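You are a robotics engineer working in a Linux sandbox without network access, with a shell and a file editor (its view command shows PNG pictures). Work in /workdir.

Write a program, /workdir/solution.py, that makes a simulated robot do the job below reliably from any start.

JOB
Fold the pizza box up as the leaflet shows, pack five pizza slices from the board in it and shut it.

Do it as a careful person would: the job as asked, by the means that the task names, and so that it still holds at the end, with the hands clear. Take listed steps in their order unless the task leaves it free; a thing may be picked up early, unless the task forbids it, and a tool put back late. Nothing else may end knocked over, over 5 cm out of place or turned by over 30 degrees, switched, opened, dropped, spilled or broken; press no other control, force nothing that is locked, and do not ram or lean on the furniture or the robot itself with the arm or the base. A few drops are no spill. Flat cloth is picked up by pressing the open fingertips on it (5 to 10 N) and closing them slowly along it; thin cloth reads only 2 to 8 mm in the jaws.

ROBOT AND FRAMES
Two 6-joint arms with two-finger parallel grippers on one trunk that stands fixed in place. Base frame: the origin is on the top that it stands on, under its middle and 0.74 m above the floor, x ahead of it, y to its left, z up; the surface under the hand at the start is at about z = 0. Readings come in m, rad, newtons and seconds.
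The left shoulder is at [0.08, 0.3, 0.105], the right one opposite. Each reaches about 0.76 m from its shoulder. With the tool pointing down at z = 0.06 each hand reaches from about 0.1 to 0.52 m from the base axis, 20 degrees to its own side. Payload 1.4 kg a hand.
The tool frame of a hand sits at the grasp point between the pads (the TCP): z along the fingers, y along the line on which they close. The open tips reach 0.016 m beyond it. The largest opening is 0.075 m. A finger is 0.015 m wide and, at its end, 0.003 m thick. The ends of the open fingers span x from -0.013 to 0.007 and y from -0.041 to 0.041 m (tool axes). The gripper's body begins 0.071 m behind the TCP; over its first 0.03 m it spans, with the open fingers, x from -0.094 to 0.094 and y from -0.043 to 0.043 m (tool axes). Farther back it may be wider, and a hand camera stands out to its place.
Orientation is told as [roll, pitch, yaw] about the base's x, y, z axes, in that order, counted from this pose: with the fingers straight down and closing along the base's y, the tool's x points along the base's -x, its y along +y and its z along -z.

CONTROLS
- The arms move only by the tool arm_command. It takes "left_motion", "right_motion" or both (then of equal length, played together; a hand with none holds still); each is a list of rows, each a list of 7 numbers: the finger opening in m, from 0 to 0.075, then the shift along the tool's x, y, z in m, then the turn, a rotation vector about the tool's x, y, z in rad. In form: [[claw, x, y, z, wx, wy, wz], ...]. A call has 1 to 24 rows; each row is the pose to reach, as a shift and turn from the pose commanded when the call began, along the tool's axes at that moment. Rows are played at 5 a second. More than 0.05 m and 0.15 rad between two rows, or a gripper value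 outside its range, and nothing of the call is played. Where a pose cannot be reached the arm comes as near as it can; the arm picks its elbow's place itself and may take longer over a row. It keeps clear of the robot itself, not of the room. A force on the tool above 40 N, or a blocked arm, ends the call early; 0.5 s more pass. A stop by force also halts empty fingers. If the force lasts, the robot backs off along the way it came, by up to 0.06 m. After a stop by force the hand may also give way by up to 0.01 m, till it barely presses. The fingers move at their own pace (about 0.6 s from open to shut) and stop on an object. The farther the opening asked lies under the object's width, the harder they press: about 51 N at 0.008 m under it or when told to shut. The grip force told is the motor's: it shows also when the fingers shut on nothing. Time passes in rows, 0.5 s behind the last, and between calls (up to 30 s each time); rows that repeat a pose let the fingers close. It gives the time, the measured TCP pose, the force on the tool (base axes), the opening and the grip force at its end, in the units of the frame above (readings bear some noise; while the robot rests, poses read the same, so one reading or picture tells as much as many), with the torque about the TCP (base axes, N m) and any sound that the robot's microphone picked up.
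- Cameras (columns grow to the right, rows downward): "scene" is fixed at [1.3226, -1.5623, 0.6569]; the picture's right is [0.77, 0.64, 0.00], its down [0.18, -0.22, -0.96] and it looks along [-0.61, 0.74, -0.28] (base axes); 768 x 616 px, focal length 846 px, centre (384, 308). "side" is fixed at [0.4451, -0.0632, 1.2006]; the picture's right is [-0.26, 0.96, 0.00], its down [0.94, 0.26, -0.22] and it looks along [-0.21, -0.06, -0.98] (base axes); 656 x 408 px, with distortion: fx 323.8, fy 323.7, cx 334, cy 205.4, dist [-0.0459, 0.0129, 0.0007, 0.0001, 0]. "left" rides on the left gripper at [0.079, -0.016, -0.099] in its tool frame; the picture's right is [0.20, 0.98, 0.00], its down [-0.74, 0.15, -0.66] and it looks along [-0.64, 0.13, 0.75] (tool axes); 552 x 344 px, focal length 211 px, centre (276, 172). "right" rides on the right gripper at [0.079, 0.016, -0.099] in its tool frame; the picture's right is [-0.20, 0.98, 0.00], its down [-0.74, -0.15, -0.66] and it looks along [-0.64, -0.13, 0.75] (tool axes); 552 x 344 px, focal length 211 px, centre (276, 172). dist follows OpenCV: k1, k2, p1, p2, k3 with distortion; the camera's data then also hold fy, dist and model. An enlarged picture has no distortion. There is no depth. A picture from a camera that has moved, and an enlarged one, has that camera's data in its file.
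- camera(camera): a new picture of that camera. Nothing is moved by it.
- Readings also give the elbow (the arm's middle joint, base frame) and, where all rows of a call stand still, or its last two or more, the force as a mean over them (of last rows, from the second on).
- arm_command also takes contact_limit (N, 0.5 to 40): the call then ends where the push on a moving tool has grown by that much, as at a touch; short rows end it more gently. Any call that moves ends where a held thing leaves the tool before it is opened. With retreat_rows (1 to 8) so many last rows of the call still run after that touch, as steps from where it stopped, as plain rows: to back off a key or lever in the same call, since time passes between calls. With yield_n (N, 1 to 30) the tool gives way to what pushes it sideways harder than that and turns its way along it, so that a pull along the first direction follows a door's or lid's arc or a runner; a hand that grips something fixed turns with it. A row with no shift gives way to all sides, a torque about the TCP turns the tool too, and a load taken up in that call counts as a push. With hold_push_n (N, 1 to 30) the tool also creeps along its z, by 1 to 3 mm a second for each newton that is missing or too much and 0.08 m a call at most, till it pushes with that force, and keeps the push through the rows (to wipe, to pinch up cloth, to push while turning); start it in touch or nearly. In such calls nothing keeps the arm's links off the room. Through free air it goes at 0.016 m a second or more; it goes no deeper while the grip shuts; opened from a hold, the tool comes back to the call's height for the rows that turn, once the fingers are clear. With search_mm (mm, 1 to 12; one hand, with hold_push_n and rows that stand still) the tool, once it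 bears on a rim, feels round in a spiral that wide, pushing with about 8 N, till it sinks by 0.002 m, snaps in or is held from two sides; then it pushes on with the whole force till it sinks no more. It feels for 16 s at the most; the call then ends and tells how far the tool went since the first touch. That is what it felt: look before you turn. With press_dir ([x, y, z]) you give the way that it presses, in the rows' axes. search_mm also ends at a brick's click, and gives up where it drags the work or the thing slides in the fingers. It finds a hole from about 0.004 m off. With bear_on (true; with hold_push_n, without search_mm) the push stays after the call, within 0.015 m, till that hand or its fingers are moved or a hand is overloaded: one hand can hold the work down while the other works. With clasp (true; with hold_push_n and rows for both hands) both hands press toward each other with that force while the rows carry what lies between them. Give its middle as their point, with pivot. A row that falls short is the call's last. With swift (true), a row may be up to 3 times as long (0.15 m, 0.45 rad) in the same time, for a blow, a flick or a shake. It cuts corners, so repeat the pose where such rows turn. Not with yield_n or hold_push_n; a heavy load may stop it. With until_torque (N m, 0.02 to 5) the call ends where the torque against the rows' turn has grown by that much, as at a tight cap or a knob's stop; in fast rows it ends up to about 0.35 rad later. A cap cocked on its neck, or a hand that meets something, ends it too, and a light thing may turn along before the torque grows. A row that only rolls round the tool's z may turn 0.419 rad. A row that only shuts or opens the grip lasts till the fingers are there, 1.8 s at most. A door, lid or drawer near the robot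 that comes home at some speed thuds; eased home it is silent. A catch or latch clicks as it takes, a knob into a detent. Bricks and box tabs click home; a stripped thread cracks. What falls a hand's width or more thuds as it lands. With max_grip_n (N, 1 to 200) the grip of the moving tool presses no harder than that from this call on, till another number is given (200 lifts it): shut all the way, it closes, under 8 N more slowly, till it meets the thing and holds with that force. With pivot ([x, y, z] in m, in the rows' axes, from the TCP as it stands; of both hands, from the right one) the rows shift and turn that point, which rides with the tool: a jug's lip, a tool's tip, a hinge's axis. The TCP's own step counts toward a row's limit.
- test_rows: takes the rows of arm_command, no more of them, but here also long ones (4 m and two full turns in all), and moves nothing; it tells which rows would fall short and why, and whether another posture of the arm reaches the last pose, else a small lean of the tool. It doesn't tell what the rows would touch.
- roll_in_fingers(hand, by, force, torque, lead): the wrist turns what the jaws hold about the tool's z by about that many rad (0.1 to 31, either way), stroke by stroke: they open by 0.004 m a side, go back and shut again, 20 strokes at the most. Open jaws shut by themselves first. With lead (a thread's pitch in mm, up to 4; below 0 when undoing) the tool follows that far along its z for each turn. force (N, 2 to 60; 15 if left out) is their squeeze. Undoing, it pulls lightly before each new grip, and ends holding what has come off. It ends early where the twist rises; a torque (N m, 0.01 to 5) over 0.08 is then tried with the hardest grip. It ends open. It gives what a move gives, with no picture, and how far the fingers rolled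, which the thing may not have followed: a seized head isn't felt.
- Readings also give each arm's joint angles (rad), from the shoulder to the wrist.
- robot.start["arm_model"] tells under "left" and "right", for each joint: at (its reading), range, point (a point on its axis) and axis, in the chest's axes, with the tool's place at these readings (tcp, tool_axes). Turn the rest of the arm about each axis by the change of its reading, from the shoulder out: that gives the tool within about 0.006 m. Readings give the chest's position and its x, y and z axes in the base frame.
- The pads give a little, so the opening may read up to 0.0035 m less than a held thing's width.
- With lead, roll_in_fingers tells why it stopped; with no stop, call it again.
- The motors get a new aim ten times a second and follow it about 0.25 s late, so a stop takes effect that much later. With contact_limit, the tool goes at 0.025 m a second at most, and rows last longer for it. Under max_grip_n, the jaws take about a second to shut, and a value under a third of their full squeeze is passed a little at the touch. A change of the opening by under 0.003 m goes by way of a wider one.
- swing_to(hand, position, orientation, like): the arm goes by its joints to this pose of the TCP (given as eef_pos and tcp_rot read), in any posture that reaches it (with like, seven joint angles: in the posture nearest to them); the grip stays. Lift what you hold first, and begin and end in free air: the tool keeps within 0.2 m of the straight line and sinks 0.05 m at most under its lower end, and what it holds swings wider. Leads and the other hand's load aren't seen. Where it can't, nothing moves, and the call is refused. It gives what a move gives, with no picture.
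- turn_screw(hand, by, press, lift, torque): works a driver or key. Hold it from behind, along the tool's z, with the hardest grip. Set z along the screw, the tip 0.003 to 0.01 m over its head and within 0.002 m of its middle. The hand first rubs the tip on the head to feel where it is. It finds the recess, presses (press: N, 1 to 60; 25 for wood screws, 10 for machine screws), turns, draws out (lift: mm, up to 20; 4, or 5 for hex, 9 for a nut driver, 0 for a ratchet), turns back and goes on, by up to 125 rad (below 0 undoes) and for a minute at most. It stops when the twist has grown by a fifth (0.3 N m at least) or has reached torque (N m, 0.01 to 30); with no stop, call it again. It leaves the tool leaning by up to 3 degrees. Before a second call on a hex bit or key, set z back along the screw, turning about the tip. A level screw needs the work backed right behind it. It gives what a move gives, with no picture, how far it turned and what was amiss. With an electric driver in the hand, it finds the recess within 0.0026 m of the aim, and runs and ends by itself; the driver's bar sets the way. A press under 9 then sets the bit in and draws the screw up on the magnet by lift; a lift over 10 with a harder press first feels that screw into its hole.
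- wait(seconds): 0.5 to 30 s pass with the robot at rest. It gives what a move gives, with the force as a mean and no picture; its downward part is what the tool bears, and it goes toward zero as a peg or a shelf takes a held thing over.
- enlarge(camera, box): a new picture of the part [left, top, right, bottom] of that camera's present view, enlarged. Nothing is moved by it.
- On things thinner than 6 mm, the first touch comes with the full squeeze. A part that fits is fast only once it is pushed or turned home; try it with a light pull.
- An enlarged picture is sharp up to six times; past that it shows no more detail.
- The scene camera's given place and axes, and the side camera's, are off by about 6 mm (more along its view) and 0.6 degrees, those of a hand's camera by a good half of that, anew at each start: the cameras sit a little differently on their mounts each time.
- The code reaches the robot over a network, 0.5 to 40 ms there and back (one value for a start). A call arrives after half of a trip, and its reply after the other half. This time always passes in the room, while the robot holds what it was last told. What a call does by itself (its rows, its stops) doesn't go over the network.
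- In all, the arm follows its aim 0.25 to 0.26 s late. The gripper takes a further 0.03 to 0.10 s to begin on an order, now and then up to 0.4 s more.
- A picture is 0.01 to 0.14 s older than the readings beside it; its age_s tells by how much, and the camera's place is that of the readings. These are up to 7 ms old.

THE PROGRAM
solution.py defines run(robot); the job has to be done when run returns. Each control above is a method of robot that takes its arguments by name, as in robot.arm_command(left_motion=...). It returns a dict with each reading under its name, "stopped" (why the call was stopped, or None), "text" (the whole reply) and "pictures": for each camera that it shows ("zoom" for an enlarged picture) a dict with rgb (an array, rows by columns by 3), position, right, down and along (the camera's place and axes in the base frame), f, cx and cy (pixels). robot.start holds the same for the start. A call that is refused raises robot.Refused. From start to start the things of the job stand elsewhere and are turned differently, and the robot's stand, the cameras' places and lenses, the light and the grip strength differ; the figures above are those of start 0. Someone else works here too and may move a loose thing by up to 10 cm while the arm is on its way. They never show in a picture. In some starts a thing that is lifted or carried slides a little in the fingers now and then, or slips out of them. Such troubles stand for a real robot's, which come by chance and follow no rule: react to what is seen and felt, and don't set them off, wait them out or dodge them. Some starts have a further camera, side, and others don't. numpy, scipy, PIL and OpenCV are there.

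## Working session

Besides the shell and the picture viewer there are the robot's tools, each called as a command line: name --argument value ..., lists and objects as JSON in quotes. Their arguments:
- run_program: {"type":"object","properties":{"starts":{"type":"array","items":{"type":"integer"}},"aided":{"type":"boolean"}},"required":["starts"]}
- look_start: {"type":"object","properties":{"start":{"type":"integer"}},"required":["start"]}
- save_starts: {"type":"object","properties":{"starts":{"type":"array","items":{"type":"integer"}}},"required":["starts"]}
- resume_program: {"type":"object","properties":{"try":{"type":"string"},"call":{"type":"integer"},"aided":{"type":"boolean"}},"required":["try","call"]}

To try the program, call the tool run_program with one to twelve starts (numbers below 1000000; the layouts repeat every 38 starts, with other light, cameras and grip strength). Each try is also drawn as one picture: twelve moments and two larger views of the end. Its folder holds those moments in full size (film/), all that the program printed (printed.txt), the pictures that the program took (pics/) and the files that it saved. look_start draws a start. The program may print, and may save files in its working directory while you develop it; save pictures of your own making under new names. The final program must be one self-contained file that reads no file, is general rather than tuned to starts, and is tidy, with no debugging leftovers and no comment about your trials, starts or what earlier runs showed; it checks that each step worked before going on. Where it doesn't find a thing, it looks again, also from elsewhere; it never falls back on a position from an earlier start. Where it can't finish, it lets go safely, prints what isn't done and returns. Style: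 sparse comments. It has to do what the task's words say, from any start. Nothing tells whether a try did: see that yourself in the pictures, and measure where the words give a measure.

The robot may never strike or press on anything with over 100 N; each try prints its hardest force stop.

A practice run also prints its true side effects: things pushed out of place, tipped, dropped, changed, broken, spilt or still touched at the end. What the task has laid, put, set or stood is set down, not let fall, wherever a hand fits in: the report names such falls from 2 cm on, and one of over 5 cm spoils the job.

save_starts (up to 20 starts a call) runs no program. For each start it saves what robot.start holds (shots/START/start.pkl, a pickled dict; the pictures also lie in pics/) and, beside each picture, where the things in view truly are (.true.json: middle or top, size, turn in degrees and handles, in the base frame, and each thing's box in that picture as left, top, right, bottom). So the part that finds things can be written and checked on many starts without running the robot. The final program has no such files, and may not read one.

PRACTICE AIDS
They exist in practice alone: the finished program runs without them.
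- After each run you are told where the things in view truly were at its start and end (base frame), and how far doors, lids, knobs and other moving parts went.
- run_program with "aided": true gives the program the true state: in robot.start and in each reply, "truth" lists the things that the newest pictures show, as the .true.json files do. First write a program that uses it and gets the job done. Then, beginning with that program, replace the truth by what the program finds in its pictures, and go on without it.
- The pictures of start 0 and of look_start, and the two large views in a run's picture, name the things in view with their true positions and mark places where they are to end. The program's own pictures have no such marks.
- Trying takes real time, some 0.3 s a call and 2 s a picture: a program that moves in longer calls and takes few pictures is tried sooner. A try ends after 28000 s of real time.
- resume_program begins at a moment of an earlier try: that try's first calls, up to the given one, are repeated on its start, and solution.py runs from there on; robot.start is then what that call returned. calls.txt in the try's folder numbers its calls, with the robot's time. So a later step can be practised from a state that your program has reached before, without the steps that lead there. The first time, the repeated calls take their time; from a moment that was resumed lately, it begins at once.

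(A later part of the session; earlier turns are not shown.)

run_program --starts '[39,41,45,49,52,54,77,87,90,43]' --aided true

```text
start 39: the program ran to its end; ended at 975 s after 589 calls; force stops 1, the hardest at 45 N; side effects: pizza slice broken; pizza slice broken; picture: runs/045_start39/film.png
truly, at the start (base frame, m): pizza box middle [0.298, -0.133, 0.002], turned 91.0 degrees; pizza slice middle [0.358, 0.288, 0.022], turned 102.0 degrees; pizza box inside top [0.297, -0.133, 0.003], turned 91.0 degrees; pizza slice middle [0.39, 0.138, 0.022], turned 103.0 degrees; pizza slice middle [0.227, 0.217, 0.022], turned 104.0 degrees; pizza slice middle [0.241, 0.136, 0.022], turned 97.0 degrees; pizza slice middle [0.377, 0.214, 0.022], turned 99.0 degrees; pizza box left front ear middle [0.405, -0.283, 0.002], turned to -0.0 degrees (shut 90.0, open 0.0); pizza box left side middle [0.3, -0.284, 0.002], turned to 0.0 degrees (shut 90.0, open 0.0); board middle [0.303, 0.199, 0.006], turned 101.0 degrees; pizza box front wall middle [0.402, -0.132, 0.002], turned to -0.0 degrees (shut 90.0, open 0.0); pizza box wall top middle [0.43, -0.132, 0.002], turned to -0.0 degrees (shut 90.0, open 0.0); pizza box inner wall middle [0.457, -0.132, 0.002], turned to -0.0 degrees (shut 90.0, open 0.0); pizza box left back ear middle [0.197, -0.285, 0.002], turned to 0.0 degrees (shut 90.0, open 0.0); pizza box back wall middle [0.195, -0.134, 0.002], turned to -0.0 degrees (shut 90.0, open 0.0); pizza box right front ear middle [0.402, 0.019, 0.002], turned to -0.0 degrees (shut 90.0, open 0.0)
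truly, at the end (base frame, m): pizza box middle [0.342, -0.082, 0.002], turned -155.0 degrees; pizza slice middle [0.265, -0.118, 0.013], turned 26.0 degrees; pizza box inside top [0.343, -0.084, 0.003], turned -155.0 degrees; pizza slice middle [0.307, -0.097, 0.011], turned 24.0 degrees; pizza slice middle [0.43, -0.048, 0.004], turned 25.0 degrees; pizza slice middle [0.391, -0.062, 0.013], turned 25.0 degrees; pizza slice middle [0.344, -0.077, 0.013], turned 25.0 degrees; pizza box wall top middle [0.31, -0.013, 0.051], turned to 82.1 degrees (shut 90.0, open 0.0); pizza box front wall middle [0.309, -0.01, 0.026], turned to 89.5 degrees (shut 90.0, open 0.0); pizza box lid flap middle [0.314, -0.021, 0.032], turned to 87.8 degrees (shut 90.0, open 0.0); pizza box lid middle [0.346, -0.089, 0.052], turned to 91.8 degrees (shut 90.0, open 0.0); pizza box inner wall middle [0.312, -0.017, 0.027], turned to 97.0 degrees (shut 90.0, open 0.0); pizza box right front ear middle [0.222, -0.054, 0.026], turned to 89.6 degrees (shut 90.0, open 0.0); pizza box left front ear middle [0.399, 0.028, 0.026], turned to 89.6 degrees (shut 90.0, open 0.0); pizza box left lid wing middle [0.453, -0.035, 0.033], turned to 96.9 degrees (shut 90.0, open 0.0); pizza box left side middle [0.457, -0.029, 0.026], turned to 89.5 degrees (shut 90.0, open 0.0)
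truly, parts that move: pizza box left front ear turns from 90 (shut) to 0 (open) degrees: -0 at the start, -5.3 to 135.5 on the way, 89.6 at the end; pizza box left side turns from 90 (shut) to 0 (open) degrees: 0 at the start, 0 to 138.7 on the way, 89.5 at the end; pizza box front wall turns from 90 (shut) to 0 (open) degrees: -0 at the start, -0.2 to 90.6 on the way, 89.5 at the end; pizza box wall top turns from 90 (shut) to 0 (open) degrees: -0 at the start, -0 to 96 on the way, 82.1 at the end; pizza box inner wall turns from 90 (shut) to 0 (open) degrees: -0 at the start, -0.9 to 110.8 on the way, 97 at the end; pizza box left back ear turns from 90 (shut) to 0 (open) degrees: 0 at the start, -5.3 to 167.1 on the way, 89.4 at the end; pizza box back wall turns from 90 (shut) to 0 (open) degrees: -0 at the start, -1.3 to 87.2 on the way, 87.2 at the end; pizza box right front ear turns from 90 (shut) to 0 (open) degrees: -0 at the start, -11.9 to 136.2 on the way, 89.6 at the end

start 41: the program ran to its end; ended at 879 s after 526 calls; force stops 1, the hardest at 46 N; side effects: none; picture: runs/045_start41/film.png
truly, at the start (base frame, m): pizza box middle [0.221, 0.09, 0.002], turned 133.0 degrees; pizza slice middle [0.424, 0.3, 0.022], turned 54.0 degrees; pizza box inside top [0.22, 0.089, 0.003], turned 133.0 degrees; pizza slice middle [0.613, 0.331, 0.022], turned 59.0 degrees; pizza slice middle [0.576, 0.264, 0.022], turned 56.0 degrees; pizza slice middle [0.534, 0.199, 0.022], turned 60.0 degrees; pizza slice middle [0.47, 0.369, 0.022], turned 61.0 degrees; board middle [0.512, 0.303, 0.006], turned 58.0 degrees; pizza box inner wall middle [0.338, 0.198, 0.002], turned to -0.0 degrees (shut 90.0, open 0.0); pizza box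 wall top middle [0.318, 0.18, 0.002], turned to -0.0 degrees (shut 90.0, open 0.0); pizza box front wall middle [0.297, 0.161, 0.002], turned to -0.0 degrees (shut 90.0, open 0.0); pizza box right front ear middle [0.195, 0.273, 0.002], turned to -0.0 degrees (shut 90.0, open 0.0); pizza box left front ear middle [0.401, 0.051, 0.002], turned to -0.0 degrees (shut 90.0, open 0.0); pizza box left back ear middle [0.248, -0.09, 0.002], turned to 0.0 degrees (shut 90.0, open 0.0); pizza box left lid wing middle [0.166, -0.152, 0.002], turned to 0.0 degrees (shut 90.0, open 0.0); pizza box left side middle [0.324, -0.02, 0.002], turned to 0.0 degrees (shut 90.0, open 0.0)
truly, at the end (base frame, m): pizza box middle [0.34, 0.013, 0.002], turned -151.0 degrees; pizza slice middle [0.262, -0.033, 0.013], turned 31.0 degrees; pizza box inside top [0.341, 0.012, 0.003], turned -151.0 degrees; pizza slice middle [0.301, -0.016, 0.013], turned 31.0 degrees; pizza slice middle [0.425, 0.054, 0.013], turned 27.0 degrees; pizza slice middle [0.39, 0.029, 0.013], turned 27.0 degrees; pizza slice middle [0.344, 0.008, 0.013], turned 28.0 degrees; pizza box wall top middle [0.304, 0.08, 0.051], turned to 85.2 degrees (shut 90.0, open 0.0); pizza box front wall middle [0.302, 0.083, 0.026], turned to 89.4 degrees (shut 90.0, open 0.0); pizza box lid flap middle [0.308, 0.073, 0.036], turned to 88.7 degrees (shut 90.0, open 0.0); pizza box lid middle [0.344, 0.007, 0.053], turned to 90.6 degrees (shut 90.0, open 0.0); pizza box inner wall middle [0.306, 0.077, 0.027], turned to 94.0 degrees (shut 90.0, open 0.0); pizza box right front ear middle [0.219, 0.033, 0.026], turned to 89.6 degrees (shut 90.0, open 0.0); pizza box left lid wing middle [0.447, 0.067, 0.035], turned to 96.8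 degrees (shut 90.0, open 0.0); pizza box left front ear middle [0.39, 0.126, 0.026], turned to 89.6 degrees (shut 90.0, open 0.0); pizza box left side middle [0.452, 0.074, 0.026], turned to 89.6 degrees (shut 90.0, open 0.0)
truly, parts that move: pizza box inner wall turns from 90 (shut) to 0 (open) degrees: -0 at the start, -0 to 110.3 on the way, 94 at the end; pizza box wall top turns from 90 (shut) to 0 (open) degrees: -0 at the start, -0 to 96.9 on the way, 85.2 at the end; pizza box front wall turns from 90 (shut) to 0 (open) degrees: -0 at the start, -0.1 to 90.6 on the way, 89.4 at the end; pizza box right front ear turns from 90 (shut) to 0 (open) degrees: -0 at the start, -16.9 to 135.6 on the way, 89.6 at the end; pizza box left front ear turns from 90 (shut) to 0 (open) degrees: -0 at the start, -8.6 to 135.7 on the way, 89.6 at the end; pizza box left back ear turns from 90 (shut) to 0 (open) degrees: 0 at the start, -8.8 to 166.2 on the way, 89.4 at the end; pizza box left lid wing turns from 90 (shut) to 0 (open) degrees: 0 at the start, 0 to 172 on the way, 96.8 at the end; pizza box left side turns from 90 (shut) to 0 (open) degrees: 0 at the start, 0 to 140.3 on the way, 89.6 at the end

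start 45: the program ran to its end; ended at 817 s after 473 calls; force stops 3, the hardest at 54 N; side effects: none; picture: runs/045_start45/film.png
truly, at the start (base frame, m): pizza box middle [0.348, -0.143, 0.002], turned 82.0 degrees; pizza slice middle [0.326, 0.349, 0.022], turned -136.0 degrees; pizza box inside top [0.346, -0.143, 0.003], turned 82.0 degrees; pizza slice middle [0.267, 0.299, 0.022], turned -140.0 degrees; pizza slice middle [0.403, 0.222, 0.022], turned -142.0 degrees; pizza slice middle [0.213, 0.244, 0.022], turned -137.0 degrees; pizza slice middle [0.34, 0.168, 0.022], turned -135.0 degrees; pizza box left front ear middle [0.432, -0.306, 0.002], turned to -0.0 degrees (shut 90.0, open 0.0); pizza box left side middle [0.328, -0.293, 0.002], turned to 0.0 degrees (shut 90.0, open 0.0); board middle [0.317, 0.243, 0.006], turned -138.0 degrees; pizza box front wall middle [0.451, -0.156, 0.002], turned to -0.0 degrees (shut 90.0, open 0.0); pizza box wall top middle [0.478, -0.16, 0.002], turned to -0.0 degrees (shut 90.0, open 0.0); pizza box inner wall middle [0.505, -0.164, 0.002], turned to -0.0 degrees (shut 90.0, open 0.0); pizza box left back ear middle [0.226, -0.279, 0.002], turned to 0.0 degrees (shut 90.0, open 0.0); pizza box back wall middle [0.245, -0.129, 0.002], turned to -0.0 degrees (shut 90.0, open 0.0); pizza box left lid wing middle [0.126, -0.255, 0.002], turned to 0.0 degrees (shut 90.0, open 0.0)
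truly, at the end (base frame, m): pizza box middle [0.443, -0.13, 0.002], turned 122.0 degrees; pizza slice middle [0.326, 0.35, 0.022], turned -136.0 degrees; pizza box inside top [0.442, -0.131, 0.003], turned 122.0 degrees; pizza slice middle [0.268, 0.3, 0.022], turned -140.0 degrees; pizza slice middle [0.404, 0.223, 0.022], turned -142.0 degrees; pizza slice middle [0.213, 0.245, 0.022], turned -137.0 degrees; pizza slice middle [0.341, 0.169, 0.022], turned -135.0 degrees; pizza box left lid wing middle [0.334, -0.341, 0.02], turned to 97.0 degrees (shut 90.0, open 0.0); pizza box left back ear middle [0.437, -0.265, 0.035], turned to 85.4 degrees (shut 90.0, open 0.0); pizza box lid middle [0.272, -0.239, 0.002], turned to 0.1 degrees (shut 90.0, open 0.0); board middle [0.318, 0.244, 0.006], turned -138.0 degrees; pizza box back wall middle [0.356, -0.186, 0.002], turned to -0.1 degrees (shut 90.0, open 0.0); pizza box lid flap middle [0.193, -0.289, 0.002], turned to 0.5 degrees (shut 90.0, open 0.0); pizza box left side middle [0.516, -0.245, 0.024], turned to 67.8 degrees (shut 90.0, open 0.0); pizza box right front ear middle [0.454, 0.005, 0.035], turned to 80.1 degrees (shut 90.0, open 0.0); pizza box right side middle [0.371, -0.016, 0.024], turned to 68.2 degrees (shut 90.0, open 0.0)
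truly, parts that move: pizza box left front ear turns from 90 (shut) to 0 (open) degrees: -0 at the start, -4.3 to 151 on the way, 81 at the end; pizza box left side turns from 90 (shut) to 0 (open) degrees: 0 at the start, 0 to 138 on the way, 67.8 at the end; pizza box front wall turns from 90 (shut) to 0 (open) degrees: -0 at the start, -0.2 to 90.6 on the way, 16.1 at the end; pizza box wall top turns from 90 (shut) to 0 (open) degrees: -0 at the start, -0.1 to 156.8 on the way, 88.1 at the end; pizza box inner wall turns from 90 (shut) to 0 (open) degrees: -0 at the start, -0 to 16 on the way, 2.6 at the end; pizza box left back ear turns from 90 (shut) to 0 (open) degrees: 0 at the start, -4.3 to 160.3 on the way, 85.4 at the end; pizza box back wall turns from 90 (shut) to 0 (open) degrees: -0 at the start, -0.2 to 1.3 on the way, -0.1 at the end; pizza box left lid wing turns from 90 (shut) to 0 (open) degrees: 0 at the start, 0 to 172 on the way, 97 at the end

start 49: the program ran to its end; ended at 937 s after 632 calls; force stops 1, the hardest at 40 N; side effects: none; picture: runs/045_start49/film.png
truly, at the start (base frame, m): pizza box middle [0.254, 0.164, 0.002], turned 95.0 degrees; pizza slice middle [0.116, 0.543, 0.022], turned 65.0 degrees; pizza box inside top [0.253, 0.164, 0.003], turned 95.0 degrees; pizza slice middle [0.242, 0.465, 0.022], turned 71.0 degrees; pizza slice middle [0.297, 0.609, 0.022], turned 70.0 degrees; pizza slice middle [0.149, 0.62, 0.022], turned 72.0 degrees; pizza slice middle [0.272, 0.536, 0.022], turned 67.0 degrees; board middle [0.203, 0.563, 0.006], turned 69.0 degrees; pizza box right back ear middle [0.139, 0.306, 0.002], turned to 0.0 degrees (shut 90.0, open 0.0); pizza box right lid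 wing middle [0.038, 0.287, 0.002], turned to 0.0 degrees (shut 90.0, open 0.0); pizza box left front ear middle [0.371, 0.022, 0.002], turned to -0.0 degrees (shut 90.0, open 0.0); pizza box left side middle [0.267, 0.013, 0.002], turned to 0.0 degrees (shut 90.0, open 0.0); pizza box right side middle [0.242, 0.314, 0.002], turned to 0.0 degrees (shut 90.0, open 0.0); pizza box left back ear middle [0.164, 0.005, 0.002], turned to 0.0 degrees (shut 90.0, open 0.0); pizza box right front ear middle [0.347, 0.323, 0.002], turned to -0.0 degrees (shut 90.0, open 0.0)
truly, at the end (base frame, m): pizza box middle [0.346, -0.026, 0.002], turned 39.0 degrees; pizza slice middle [0.421, 0.032, 0.013], turned -143.0 degrees; pizza box inside top [0.345, -0.025, 0.003], turned 39.0 degrees; pizza slice middle [0.389, 0.004, 0.013], turned 37.0 degrees; pizza slice middle [0.278, -0.084, 0.013], turned 41.0 degrees; pizza slice middle [0.307, -0.055, 0.013], turned -139.0 degrees; pizza slice middle [0.348, -0.028, 0.013], turned 38.0 degrees; pizza box wall top middle [0.394, -0.086, 0.051], turned to 80.3 degrees (shut 90.0, open 0.0); pizza box left front ear middle [0.317, -0.147, 0.027], turned to 89.6 degrees (shut 90.0, open 0.0); pizza box front wall middle [0.396, -0.088, 0.026], turned to 89.5 degrees (shut 90.0, open 0.0); pizza box inner wall middle [0.391, -0.083, 0.028], turned to 98.8 degrees (shut 90.0, open 0.0); pizza box right front ear middle [0.47, -0.025, 0.026], turned to 89.6 degrees (shut 90.0, open 0.0); pizza box right side middle [0.445, 0.053, 0.026], turned to 89.5 degrees (shut 90.0, open 0.0); pizza box left side middle [0.247, -0.106, 0.026], turned to 88.7 degrees (shut 90.0, open 0.0); pizza box right back ear middle [0.376, 0.095, 0.026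], turned to 90.1 degrees (shut 90.0, open 0.0); pizza box back wall middle [0.281, 0.055, 0.002], turned to 0.0 degrees (shut 90.0, open 0.0)
truly, parts that move: pizza box right back ear turns from 90 (shut) to 0 (open) degrees: 0 at the start, -4.7 to 169 on the way, 90.1 at the end; pizza box right lid wing turns from 90 (shut) to 0 (open) degrees: 0 at the start, 0 to 164.5 on the way, 92.7 at the end; pizza box left front ear turns from 90 (shut) to 0 (open) degrees: -0 at the start, -8.3 to 135.5 on the way, 89.6 at the end; pizza box left side turns from 90 (shut) to 0 (open) degrees: 0 at the start, 0 to 140.1 on the way, 88.7 at the end; pizza box right side turns from 90 (shut) to 0 (open) degrees: 0 at the start, 0 to 137.8 on the way, 89.5 at the end; pizza box left back ear turns from 90 (shut) to 0 (open) degrees: 0 at the start, -8.5 to 160.4 on the way, 86.1 at the end; pizza box right front ear turns from 90 (shut) to 0 (open) degrees: -0 at the start, -4.6 to 139.5 on the way, 89.6 at the end; pizza box front wall turns from 90 (shut) to 0 (open) degrees: -0 at the start, -0.9 to 90.6 on the way, 89.5 at the end

start 52: the program ran to its end; ended at 1009 s after 638 calls; force stops 5, the hardest at 48 N; side effects: pizza box lid is still touched; picture: runs/045_start52/film.png
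truly, at the start (base frame, m): pizza box middle [0.262, 0.204, 0.002], turned 96.0 degrees; pizza slice middle [0.276, 0.615, 0.022], turned 96.0 degrees; pizza box inside top [0.261, 0.204, 0.003], turned 96.0 degrees; pizza slice middle [0.287, 0.538, 0.022], turned 93.0 degrees; pizza slice middle [0.291, 0.461, 0.022], turned 97.0 degrees; pizza slice middle [0.139, 0.559, 0.022], turned 98.0 degrees; pizza slice middle [0.144, 0.476, 0.022], turned 91.0 degrees; pizza box inner wall middle [0.42, 0.222, 0.002], turned to -0.0 degrees (shut 90.0, open 0.0); pizza box wall top middle [0.393, 0.219, 0.002], turned to -0.0 degrees (shut 90.0, open 0.0); pizza box front wall middle [0.365, 0.216, 0.002], turned to -0.0 degrees (shut 90.0, open 0.0); pizza box right front ear middle [0.35, 0.366, 0.002], turned to -0.0 degrees (shut 90.0, open 0.0); pizza box right side middle [0.245, 0.354, 0.002], turned to 0.0 degrees (shut 90.0, open 0.0); pizza box left front ear middle [0.383, 0.066, 0.002], turned to -0.0 degrees (shut 90.0, open 0.0); pizza box right back ear middle [0.143, 0.343, 0.002], turned to 0.0 degrees (shut 90.0, open 0.0); pizza box back wall middle [0.159, 0.192, 0.002], turned to -0.0 degrees (shut 90.0, open 0.0); pizza box left side middle [0.279, 0.054, 0.002], turned to 0.0 degrees (shut 90.0, open 0.0)
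truly, at the end (base frame, m): pizza box middle [0.245, 0.049, 0.002], turned -40.0 degrees; pizza slice middle [0.319, -0.007, 0.013], turned -40.0 degrees; pizza box inside top [0.246, 0.05, 0.003], turned -40.0 degrees; pizza slice middle [0.288, 0.021, 0.013], turned -40.0 degrees; pizza slice middle [0.179, 0.115, 0.013], turned -42.0 degrees; pizza slice middle [0.212, 0.087, 0.013], turned -42.0 degrees; pizza slice middle [0.248, 0.052, 0.013], turned -41.0 degrees; pizza box lid flap middle [0.239, 0.043, 0.172], turned to 66.3 degrees (shut 90.0, open 0.0); pizza box wall top middle [0.195, -0.009, 0.051], turned to 78.0 degrees (shut 90.0, open 0.0); pizza box inner wall middle [0.198, -0.006, 0.028], turned to 100.9 degrees (shut 90.0, open 0.0); pizza box right front ear middle [0.27, -0.072, 0.026], turned to 89.6 degrees (shut 90.0, open 0.0); pizza box front wall middle [0.193, -0.011, 0.026], turned to 89.5 degrees (shut 90.0, open 0.0); pizza box lid middle [0.278, 0.088, 0.112], turned to 44.4 degrees (shut 90.0, open 0.0); pizza box left lid wing middle [0.174, 0.154, 0.105], turned to 90.7 degrees (shut 90.0, open 0.0); pizza box right side middle [0.341, -0.033, 0.026], turned to 89.2 degrees (shut 90.0, open 0.0); pizza box right lid wing middle [0.358, -0.004, 0.105], turned to 93.6 degrees (shut 90.0, open 0.0)
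truly, parts that move: pizza box inner wall turns from 90 (shut) to 0 (open) degrees: -0 at the start, -0 to 112.8 on the way, 100.9 at the end; pizza box wall top turns from 90 (shut) to 0 (open) degrees: -0 at the start, -0 to 92.6 on the way, 78 at the end; pizza box front wall turns from 90 (shut) to 0 (open) degrees: -0 at the start, -0.2 to 90.6 on the way, 89.5 at the end; pizza box right front ear turns from 90 (shut) to 0 (open) degrees: -0 at the start, -9 to 135.2 on the way, 89.6 at the end; pizza box right side turns from 90 (shut) to 0 (open) degrees: 0 at the start, -0.3 to 138.9 on the way, 89.2 at the end; pizza box left front ear turns from 90 (shut) to 0 (open) degrees: -0 at the start, -13.7 to 135.3 on the way, 89.6 at the end; pizza box right back ear turns from 90 (shut) to 0 (open) degrees: 0 at the start, -9 to 167.9 on the way, 88.5 at the end; pizza box back wall turns from 90 (shut) to 0 (open) degrees: -0 at the start, -1.2 to 78.9 on the way, 78.9 at the end

start 54: the program ran to its end; ended at 390 s after 238 calls; force stops 2, the hardest at 59 N; side effects: pizza box lid is still touched; pizza box left side is still touched; picture: runs/045_start54/film.png
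truly, at the start (base frame, m): pizza box middle [0.199, 0.074, 0.002], turned 149.0 degrees; pizza slice middle [0.55, 0.313, 0.022], turned -12.0 degrees; pizza box inside top [0.198, 0.072, 0.003], turned 149.0 degrees; pizza slice middle [0.474, 0.327, 0.022], turned -15.0 degrees; pizza slice middle [0.54, 0.461, 0.022], turned -10.0 degrees; pizza slice middle [0.46, 0.482, 0.022], turned -17.0 degrees; pizza slice middle [0.399, 0.346, 0.022], turned -11.0 degrees; pizza box left lid wing middle [0.212, -0.175, 0.002], turned to 0.0 degrees (shut 90.0, open 0.0); pizza box left back ear middle [0.274, -0.093, 0.002], turned to 0.0 degrees (shut 90.0, open 0.0); pizza box right front ear middle [0.125, 0.242, 0.002], turned to -0.0 degrees (shut 90.0, open 0.0); pizza box left side middle [0.328, -0.005, 0.002], turned to 0.0 degrees (shut 90.0, open 0.0); pizza box inner wall middle [0.282, 0.209, 0.002], turned to -0.0 degrees (shut 90.0, open 0.0); board middle [0.491, 0.4, 0.006], turned -13.0 degrees; pizza box wall top middle [0.267, 0.186, 0.002], turned to -0.0 degrees (shut 90.0, open 0.0); pizza box lid middle [0.093, -0.099, 0.002], turned to 0.0 degrees (shut 90.0, open 0.0); pizza box lid flap middle [0.044, -0.179, 0.002], turned to 0.0 degrees (shut 90.0, open 0.0)
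truly, at the end (base frame, m): pizza box middle [0.129, 0.067, 0.002], turned -77.0 degrees; pizza slice middle [0.55, 0.313, 0.022], turned -13.0 degrees; pizza box inside top [0.131, 0.067, 0.003], turned -77.0 degrees; pizza slice middle [0.474, 0.327, 0.022], turned -16.0 degrees; pizza slice middle [0.54, 0.462, 0.022], turned -11.0 degrees; pizza slice middle [0.46, 0.483, 0.022], turned -18.0 degrees; pizza slice middle [0.4, 0.347, 0.022], turned -12.0 degrees; pizza box right back ear middle [0.262, -0.053, 0.016], turned to 0.4 degrees (shut 90.0, open 0.0); pizza box lid middle [0.327, 0.111, 0.002], turned to 0.1 degrees (shut 90.0, open 0.0); pizza box left lid wing middle [0.299, 0.249, 0.002], turned to 0.3 degrees (shut 90.0, open 0.0); pizza box back wall middle [0.231, 0.089, 0.002], turned to -0.0 degrees (shut 90.0, open 0.0); pizza box right lid wing middle [0.36, -0.026, 0.002], turned to 0.2 degrees (shut 90.0, open 0.0); pizza box left back ear middle [0.181, 0.183, 0.029], turned to 90.2 degrees (shut 90.0, open 0.0); pizza box right side middle [0.161, -0.076, 0.016], turned to 36.7 degrees (shut 90.0, open 0.0); pizza box lid flap middle [0.419, 0.131, 0.002], turned to 0.1 degrees (shut 90.0, open 0.0); pizza box left side middle [0.101, 0.193, 0.026], turned to 83.6 degrees (shut 90.0, open 0.0)
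truly, parts that move: pizza box left lid wing turns from 90 (shut) to 0 (open) degrees: 0 at the start, 0 to 0.3 on the way, 0.3 at the end; pizza box left back ear turns from 90 (shut) to 0 (open) degrees: 0 at the start, -11.6 to 168.7 on the way, 90.2 at the end; pizza box right front ear turns from 90 (shut) to 0 (open) degrees: -0 at the start, -0 to 0.5 on the way, 0.4 at the end; pizza box left side turns from 90 (shut) to 0 (open) degrees: 0 at the start, 0 to 141.5 on the way, 83.6 at the end; pizza box inner wall turns from 90 (shut) to 0 (open) degrees: -0 at the start, -0 to 0.1 on the way, 0.1 at the end; pizza box wall top turns from 90 (shut) to 0 (open) degrees: -0 at the start, -0 to 0.1 on the way, 0.1 at the end; pizza box lid turns from 90 (shut) to 0 (open) degrees: 0 at the start, -0.1 to 0.7 on the way, 0.1 at the end; pizza box lid flap turns from 90 (shut) to 0 (open) degrees: 0 at the start, 0 to 0.1 on the way, 0.1 at the end

start 77: the program ran to its end; ended at 884 s after 543 calls; force stops 6, the hardest at 55 N; side effects: pizza box lid is still touched; picture: runs/045_start77/film.png
truly, at the start (base frame, m): pizza box middle [0.298, -0.133, 0.002], turned 91.0 degrees; pizza slice middle [0.358, 0.288, 0.022], turned 102.0 degrees; pizza box inside top [0.297, -0.133, 0.003], turned 91.0 degrees; pizza slice middle [0.39, 0.138, 0.022], turned 103.0 degrees; pizza slice middle [0.227, 0.217, 0.022], turned 104.0 degrees; pizza slice middle [0.241, 0.136, 0.022], turned 97.0 degrees; pizza slice middle [0.377, 0.214, 0.022], turned 99.0 degrees; pizza box left front ear middle [0.405, -0.283, 0.002], turned to -0.0 degrees (shut 90.0, open 0.0); pizza box left side middle [0.3, -0.284, 0.002], turned to 0.0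 degrees (shut 90.0, open 0.0); board middle [0.303, 0.199, 0.006], turned 101.0 degrees; pizza box front wall middle [0.402, -0.132, 0.002], turned to -0.0 degrees (shut 90.0, open 0.0); pizza box wall top middle [0.43, -0.132, 0.002], turned to -0.0 degrees (shut 90.0, open 0.0); pizza box inner wall middle [0.457, -0.132, 0.002], turned to -0.0 degrees (shut 90.0, open 0.0); pizza box left back ear middle [0.197, -0.285, 0.002], turned to 0.0 degrees (shut 90.0, open 0.0); pizza box back wall middle [0.195, -0.134, 0.002], turned to -0.0 degrees (shut 90.0, open 0.0); pizza box right front ear middle [0.402, 0.019, 0.002], turned to -0.0 degrees (shut 90.0, open 0.0)
truly, at the end (base frame, m): pizza box middle [0.294, -0.135, 0.002], turned -149.0 degrees; pizza slice middle [0.224, -0.171, 0.013], turned 32.0 degrees; pizza box inside top [0.295, -0.137, 0.003], turned -149.0 degrees; pizza slice middle [0.265, -0.147, 0.011], turned 31.0 degrees; pizza slice middle [0.373, -0.077, 0.013], turned 33.0 degrees; pizza slice middle [0.339, -0.103, 0.013], turned 33.0 degrees; pizza slice middle [0.303, -0.138, 0.022], turned 31.0 degrees; pizza box lid flap middle [0.289, -0.127, 0.171], turned to 65.6 degrees (shut 90.0, open 0.0); pizza box left front ear middle [0.339, -0.02, 0.027], turned to 89.6 degrees (shut 90.0, open 0.0); pizza box wall top middle [0.255, -0.07, 0.052], turned to 73.8 degrees (shut 90.0, open 0.0); pizza box lid middle [0.32, -0.179, 0.112], turned to 45.9 degrees (shut 90.0, open 0.0); pizza box front wall middle [0.253, -0.067, 0.026], turned to 89.7 degrees (shut 90.0, open 0.0); pizza box inner wall middle [0.257, -0.073, 0.028], turned to 105.0 degrees (shut 90.0, open 0.0); pizza box left side middle [0.403, -0.069, 0.026], turned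 to 88.5 degrees (shut 90.0, open 0.0); pizza box right lid wing middle [0.208, -0.226, 0.104], turned to 92.5 degrees (shut 90.0, open 0.0); pizza box left lid wing middle [0.415, -0.101, 0.104], turned to 92.8 degrees (shut 90.0, open 0.0)
truly, parts that move: pizza box left front ear turns from 90 (shut) to 0 (open) degrees: -0 at the start, -1.8 to 131.9 on the way, 89.6 at the end; pizza box left side turns from 90 (shut) to 0 (open) degrees: 0 at the start, 0 to 135.1 on the way, 88.5 at the end; pizza box front wall turns from 90 (shut) to 0 (open) degrees: -0 at the start, -0.3 to 90.6 on the way, 89.7 at the end; pizza box wall top turns from 90 (shut) to 0 (open) degrees: -0 at the start, -0.1 to 90.7 on the way, 73.8 at the end; pizza box inner wall turns from 90 (shut) to 0 (open) degrees: -0 at the start, -0 to 110.8 on the way, 105 at the end; pizza box left back ear turns from 90 (shut) to 0 (open) degrees: 0 at the start, -1.3 to 167.6 on the way, 89.8 at the end; pizza box back wall turns from 90 (shut) to 0 (open) degrees: -0 at the start, -7.7 to 72 on the way, 72 at the end; pizza box right front ear turns from 90 (shut) to 0 (open) degrees: -0 at the start, -8 to 136.4 on the way, 89.6 at the end

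start 87: the program ran to its end; ended at 513 s after 326 calls; force stops 3, the hardest at 40 N; side effects: none; picture: runs/045_start87/film.png
truly, at the start (base frame, m): pizza box middle [0.254, 0.164, 0.002], turned 95.0 degrees; pizza slice middle [0.116, 0.543, 0.022], turned 65.0 degrees; pizza box inside top [0.253, 0.164, 0.003], turned 95.0 degrees; pizza slice middle [0.242, 0.465, 0.022], turned 71.0 degrees; pizza slice middle [0.297, 0.609, 0.022], turned 70.0 degrees; pizza slice middle [0.149, 0.62, 0.022], turned 72.0 degrees; pizza slice middle [0.272, 0.536, 0.022], turned 67.0 degrees; board middle [0.203, 0.563, 0.006], turned 69.0 degrees; pizza box right back ear middle [0.139, 0.306, 0.002], turned to 0.0 degrees (shut 90.0, open 0.0); pizza box right lid wing middle [0.038, 0.287, 0.002], turned to 0.0 degrees (shut 90.0, open 0.0); pizza box left front ear middle [0.371, 0.022, 0.002], turned to -0.0 degrees (shut 90.0, open 0.0); pizza box left side middle [0.267, 0.013, 0.002], turned to 0.0 degrees (shut 90.0, open 0.0); pizza box right side middle [0.242, 0.314, 0.002], turned to 0.0 degrees (shut 90.0, open 0.0); pizza box left back ear middle [0.164, 0.005, 0.002], turned to 0.0 degrees (shut 90.0, open 0.0); pizza box right front ear middle [0.347, 0.323, 0.002], turned to -0.0 degrees (shut 90.0, open 0.0)
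truly, at the end (base frame, m): pizza box middle [0.186, 0.069, 0.002], turned -53.0 degrees; pizza slice middle [0.116, 0.543, 0.022], turned 65.0 degrees; pizza box inside top [0.188, 0.07, 0.003], turned -53.0 degrees; pizza slice middle [0.242, 0.465, 0.022], turned 71.0 degrees; pizza slice middle [0.297, 0.609, 0.022], turned 70.0 degrees; pizza slice middle [0.149, 0.62, 0.022], turned 72.0 degrees; pizza slice middle [0.272, 0.536, 0.022], turned 67.0 degrees; pizza box left side middle [0.107, 0.175, 0.025], turned to 75.4 degrees (shut 90.0, open 0.0); pizza box left back ear middle [0.183, 0.199, 0.032], turned to 89.1 degrees (shut 90.0, open 0.0); pizza box left front ear middle [0.055, 0.103, 0.032], turned to 72.7 degrees (shut 90.0, open 0.0); pizza box front wall middle [0.103, 0.007, 0.002], turned to 0.3 degrees (shut 90.0, open 0.0); pizza box back wall middle [0.269, 0.131, 0.002], turned to -0.1 degrees (shut 90.0, open 0.0); pizza box wall top middle [0.081, -0.01, 0.002], turned to 0.0 degrees (shut 90.0, open 0.0); pizza box left lid wing middle [0.266, 0.305, 0.002], turned to 0.2 degrees (shut 90.0, open 0.0); pizza box inner wall middle [0.059, -0.027, 0.002], turned to -0.0 degrees (shut 90.0, open 0.0); pizza box lid middle [0.348, 0.19, 0.002], turned to 0.1 degrees (shut 90.0, open 0.0)
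truly, parts that move: pizza box right back ear turns from 90 (shut) to 0 (open) degrees: 0 at the start, -3.3 to 159.9 on the way, 86.1 at the end; pizza box right lid wing turns from 90 (shut) to 0 (open) degrees: 0 at the start, 0 to 0.2 on the way, 0.2 at the end; pizza box left front ear turns from 90 (shut) to 0 (open) degrees: -0 at the start, -6.6 to 135.7 on the way, 72.7 at the end; pizza box left side turns from 90 (shut) to 0 (open) degrees: 0 at the start, 0 to 139.1 on the way, 75.4 at the end; pizza box right side turns from 90 (shut) to 0 (open) degrees: 0 at the start, 0 to 137 on the way, 36.5 at the end; pizza box left back ear turns from 90 (shut) to 0 (open) degrees: 0 at the start, -6.7 to 168.6 on the way, 89.1 at the end; pizza box right front ear turns from 90 (shut) to 0 (open) degrees: -0 at the start, -3.2 to 119.4 on the way, 59.3 at the end; pizza box front wall turns from 90 (shut) to 0 (open) degrees: -0 at the start, -0 to 0.9 on the way, 0.3 at the end

start 90: the program ran to its end; ended at 936 s after 572 calls; force stops 4, the hardest at 54 N; side effects: pizza box lid is still touched; picture: runs/045_start90/film.png
truly, at the start (base frame, m): pizza box middle [0.262, 0.204, 0.002], turned 96.0 degrees; pizza slice middle [0.276, 0.615, 0.022], turned 96.0 degrees; pizza box inside top [0.261, 0.204, 0.003], turned 96.0 degrees; pizza slice middle [0.287, 0.538, 0.022], turned 93.0 degrees; pizza slice middle [0.291, 0.461, 0.022], turned 97.0 degrees; pizza slice middle [0.139, 0.559, 0.022], turned 98.0 degrees; pizza slice middle [0.144, 0.476, 0.022], turned 91.0 degrees; pizza box inner wall middle [0.42, 0.222, 0.002], turned to -0.0 degrees (shut 90.0, open 0.0); pizza box wall top middle [0.393, 0.219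, 0.002], turned to -0.0 degrees (shut 90.0, open 0.0); pizza box front wall middle [0.365, 0.216, 0.002], turned to -0.0 degrees (shut 90.0, open 0.0); pizza box right front ear middle [0.35, 0.366, 0.002], turned to -0.0 degrees (shut 90.0, open 0.0); pizza box right side middle [0.245, 0.354, 0.002], turned to 0.0 degrees (shut 90.0, open 0.0); pizza box left front ear middle [0.383, 0.066, 0.002], turned to -0.0 degrees (shut 90.0, open 0.0); pizza box right back ear middle [0.143, 0.343, 0.002], turned to 0.0 degrees (shut 90.0, open 0.0); pizza box back wall middle [0.159, 0.192, 0.002], turned to -0.0 degrees (shut 90.0, open 0.0); pizza box left side middle [0.279, 0.054, 0.002], turned to 0.0 degrees (shut 90.0, open 0.0)
truly, at the end (base frame, m): pizza box middle [0.233, 0.046, 0.002], turned -45.0 degrees; pizza slice middle [0.302, -0.02, 0.013], turned -46.0 degrees; pizza box inside top [0.234, 0.047, 0.003], turned -45.0 degrees; pizza slice middle [0.273, 0.011, 0.013], turned -46.0 degrees; pizza slice middle [0.176, 0.113, 0.013], turned -46.0 degrees; pizza slice middle [0.204, 0.086, 0.022], turned -46.0 degrees; pizza slice middle [0.237, 0.048, 0.012], turned -45.0 degrees; pizza box wall top middle [0.179, -0.008, 0.051], turned to 88.5 degrees (shut 90.0, open 0.0); pizza box lid flap middle [0.17, -0.016, 0.052], turned to 12.7 degrees (shut 90.0, open 0.0); pizza box inner wall middle [0.182, -0.005, 0.027], turned to 90.7 degrees (shut 90.0, open 0.0); pizza box front wall middle [0.177, -0.01, 0.026], turned to 89.4 degrees (shut 90.0, open 0.0); pizza box lid middle [0.237, 0.05, 0.053], turned to 88.3 degrees (shut 90.0, open 0.0); pizza box left front ear middle [0.111, 0.062, 0.026], turned to 89.6 degrees (shut 90.0, open 0.0); pizza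 box right front ear middle [0.248, -0.077, 0.026], turned to 89.6 degrees (shut 90.0, open 0.0); pizza box left lid wing middle [0.148, 0.134, 0.034], turned to 90.0 degrees (shut 90.0, open 0.0); pizza box left side middle [0.144, 0.136, 0.026], turned to 89.2 degrees (shut 90.0, open 0.0)
truly, parts that move: pizza box inner wall turns from 90 (shut) to 0 (open) degrees: -0 at the start, -0 to 110.7 on the way, 90.7 at the end; pizza box wall top turns from 90 (shut) to 0 (open) degrees: -0 at the start, -0.3 to 96.1 on the way, 88.5 at the end; pizza box front wall turns from 90 (shut) to 0 (open) degrees: -0 at the start, -0.8 to 90.6 on the way, 89.4 at the end; pizza box right front ear turns from 90 (shut) to 0 (open) degrees: -0 at the start, -10.6 to 134.9 on the way, 89.6 at the end; pizza box right side turns from 90 (shut) to 0 (open) degrees: 0 at the start, -0.2 to 141.3 on the way, 89.3 at the end; pizza box left front ear turns from 90 (shut) to 0 (open) degrees: -0 at the start, -13.3 to 135.7 on the way, 89.6 at the end; pizza box right back ear turns from 90 (shut) to 0 (open) degrees: 0 at the start, -10.8 to 168.4 on the way, 91 at the end; pizza box back wall turns from 90 (shut) to 0 (open) degrees: -0 at the start, -1.2 to 88.2 on the way, 88 at the end

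start 43: the program ran to its end; ended at 1139 s after 658 calls; force stops 4, the hardest at 66 N; side effects: pizza box lid is still touched; pizza box right dust is still touched; pizza box left side is still touched; picture: runs/045_start43/film.png
truly, at the start (base frame, m): pizza box middle [0.252, 0.087, 0.002], turned 77.0 degrees; pizza slice middle [0.39, 0.374, 0.022], turned -142.0 degrees; pizza box inside top [0.25, 0.088, 0.003], turned 77.0 degrees; pizza slice middle [0.51, 0.287, 0.022], turned -140.0 degrees; pizza slice middle [0.578, 0.335, 0.022], turned -147.0 degrees; pizza slice middle [0.449, 0.423, 0.022], turned -145.0 degrees; pizza slice middle [0.512, 0.468, 0.022], turned -141.0 degrees; pizza box left front ear middle [0.32, -0.083, 0.002], turned to -0.0 degrees (shut 90.0, open 0.0); pizza box right lid wing middle [0.083, 0.27, 0.002], turned to 0.0 degrees (shut 90.0, open 0.0); pizza box right back ear middle [0.185, 0.257, 0.002], turned to 0.0 degrees (shut 90.0, open 0.0); pizza box left side middle [0.218, -0.06, 0.002], turned to 0.0 degrees (shut 90.0, open 0.0); pizza box right side middle [0.286, 0.235, 0.002], turned to 0.0 degrees (shut 90.0, open 0.0); pizza box inner wall middle [0.407, 0.052, 0.002], turned to -0.0 degrees (shut 90.0, open 0.0); pizza box wall top middle [0.38, 0.058, 0.002], turned to -0.0 degrees (shut 90.0, open 0.0); pizza box front wall middle [0.353, 0.064, 0.002], turned to -0.0 degrees (shut 90.0, open 0.0); board middle [0.494, 0.363, 0.006], turned -143.0 degrees
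truly, at the end (base frame, m): pizza box middle [0.243, -0.158, 0.002], turned -12.0 degrees; pizza slice middle [0.33, -0.18, 0.013], turned 166.0 degrees; pizza box inside top [0.243, -0.156, 0.004], turned -12.0 degrees; pizza slice middle [0.28, -0.165, 0.013], turned 168.0 degrees; pizza slice middle [0.141, -0.152, 0.014], turned 170.0 degrees; pizza slice middle [0.19, -0.146, 0.014], turned 170.0 degrees; pizza slice middle [0.239, -0.15, 0.014], turned 167.0 degrees; pizza box right lid wing middle [0.411, -0.036, 0.075], turned to -14.2 degrees (shut 90.0, open 0.0); pizza box right front ear middle [0.335, -0.262, 0.036], turned to 74.5 degrees (shut 90.0, open 0.0); pizza box right side middle [0.377, -0.185, 0.024], turned to 64.7 degrees (shut 90.0, open 0.0); pizza box right back ear middle [0.368, -0.105, 0.035], turned to 87.7 degrees (shut 90.0, open 0.0); pizza box lid flap middle [0.274, -0.007, 0.161], turned to 53.2 degrees (shut 90.0, open 0.0); pizza box lid middle [0.272, -0.013, 0.074], turned to 74.9 degrees (shut 90.0, open 0.0); pizza box inner wall middle [0.216, -0.286, 0.044], turned to 3.1 degrees (shut 90.0, open 0.0); pizza box front wall middle [0.222, -0.259, 0.008], turned to 13.8 degrees (shut 90.0, open 0.0); pizza box wall top middle [0.217, -0.282, 0.017], turned to 66.6 degrees (shut 90.0, open 0.0)
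truly, parts that move: pizza box left front ear turns from 90 (shut) to 0 (open) degrees: -0 at the start, -10.7 to 135.5 on the way, 73.2 at the end; pizza box right lid wing turns from 90 (shut) to 0 (open) degrees: 0 at the start, -14.2 to 110.8 on the way, -14.2 at the end; pizza box right back ear turns from 90 (shut) to 0 (open) degrees: 0 at the start, -3.3 to 160.6 on the way, 87.7 at the end; pizza box left side turns from 90 (shut) to 0 (open) degrees: 0 at the start, -0.1 to 141.2 on the way, 76.9 at the end; pizza box right side turns from 90 (shut) to 0 (open) degrees: 0 at the start, 0 to 137.9 on the way, 64.7 at the end; pizza box inner wall turns from 90 (shut) to 0 (open) degrees: -0 at the start, -0.7 to 14.5 on the way, 3.1 at the end; pizza box wall top turns from 90 (shut) to 0 (open) degrees: -0 at the start, -0.4 to 113 on the way, 66.6 at the end; pizza box front wall turns from 90 (shut) to 0 (open) degrees: -0 at the start, -0.1 to 90.6 on the way, 13.8 at the end
```

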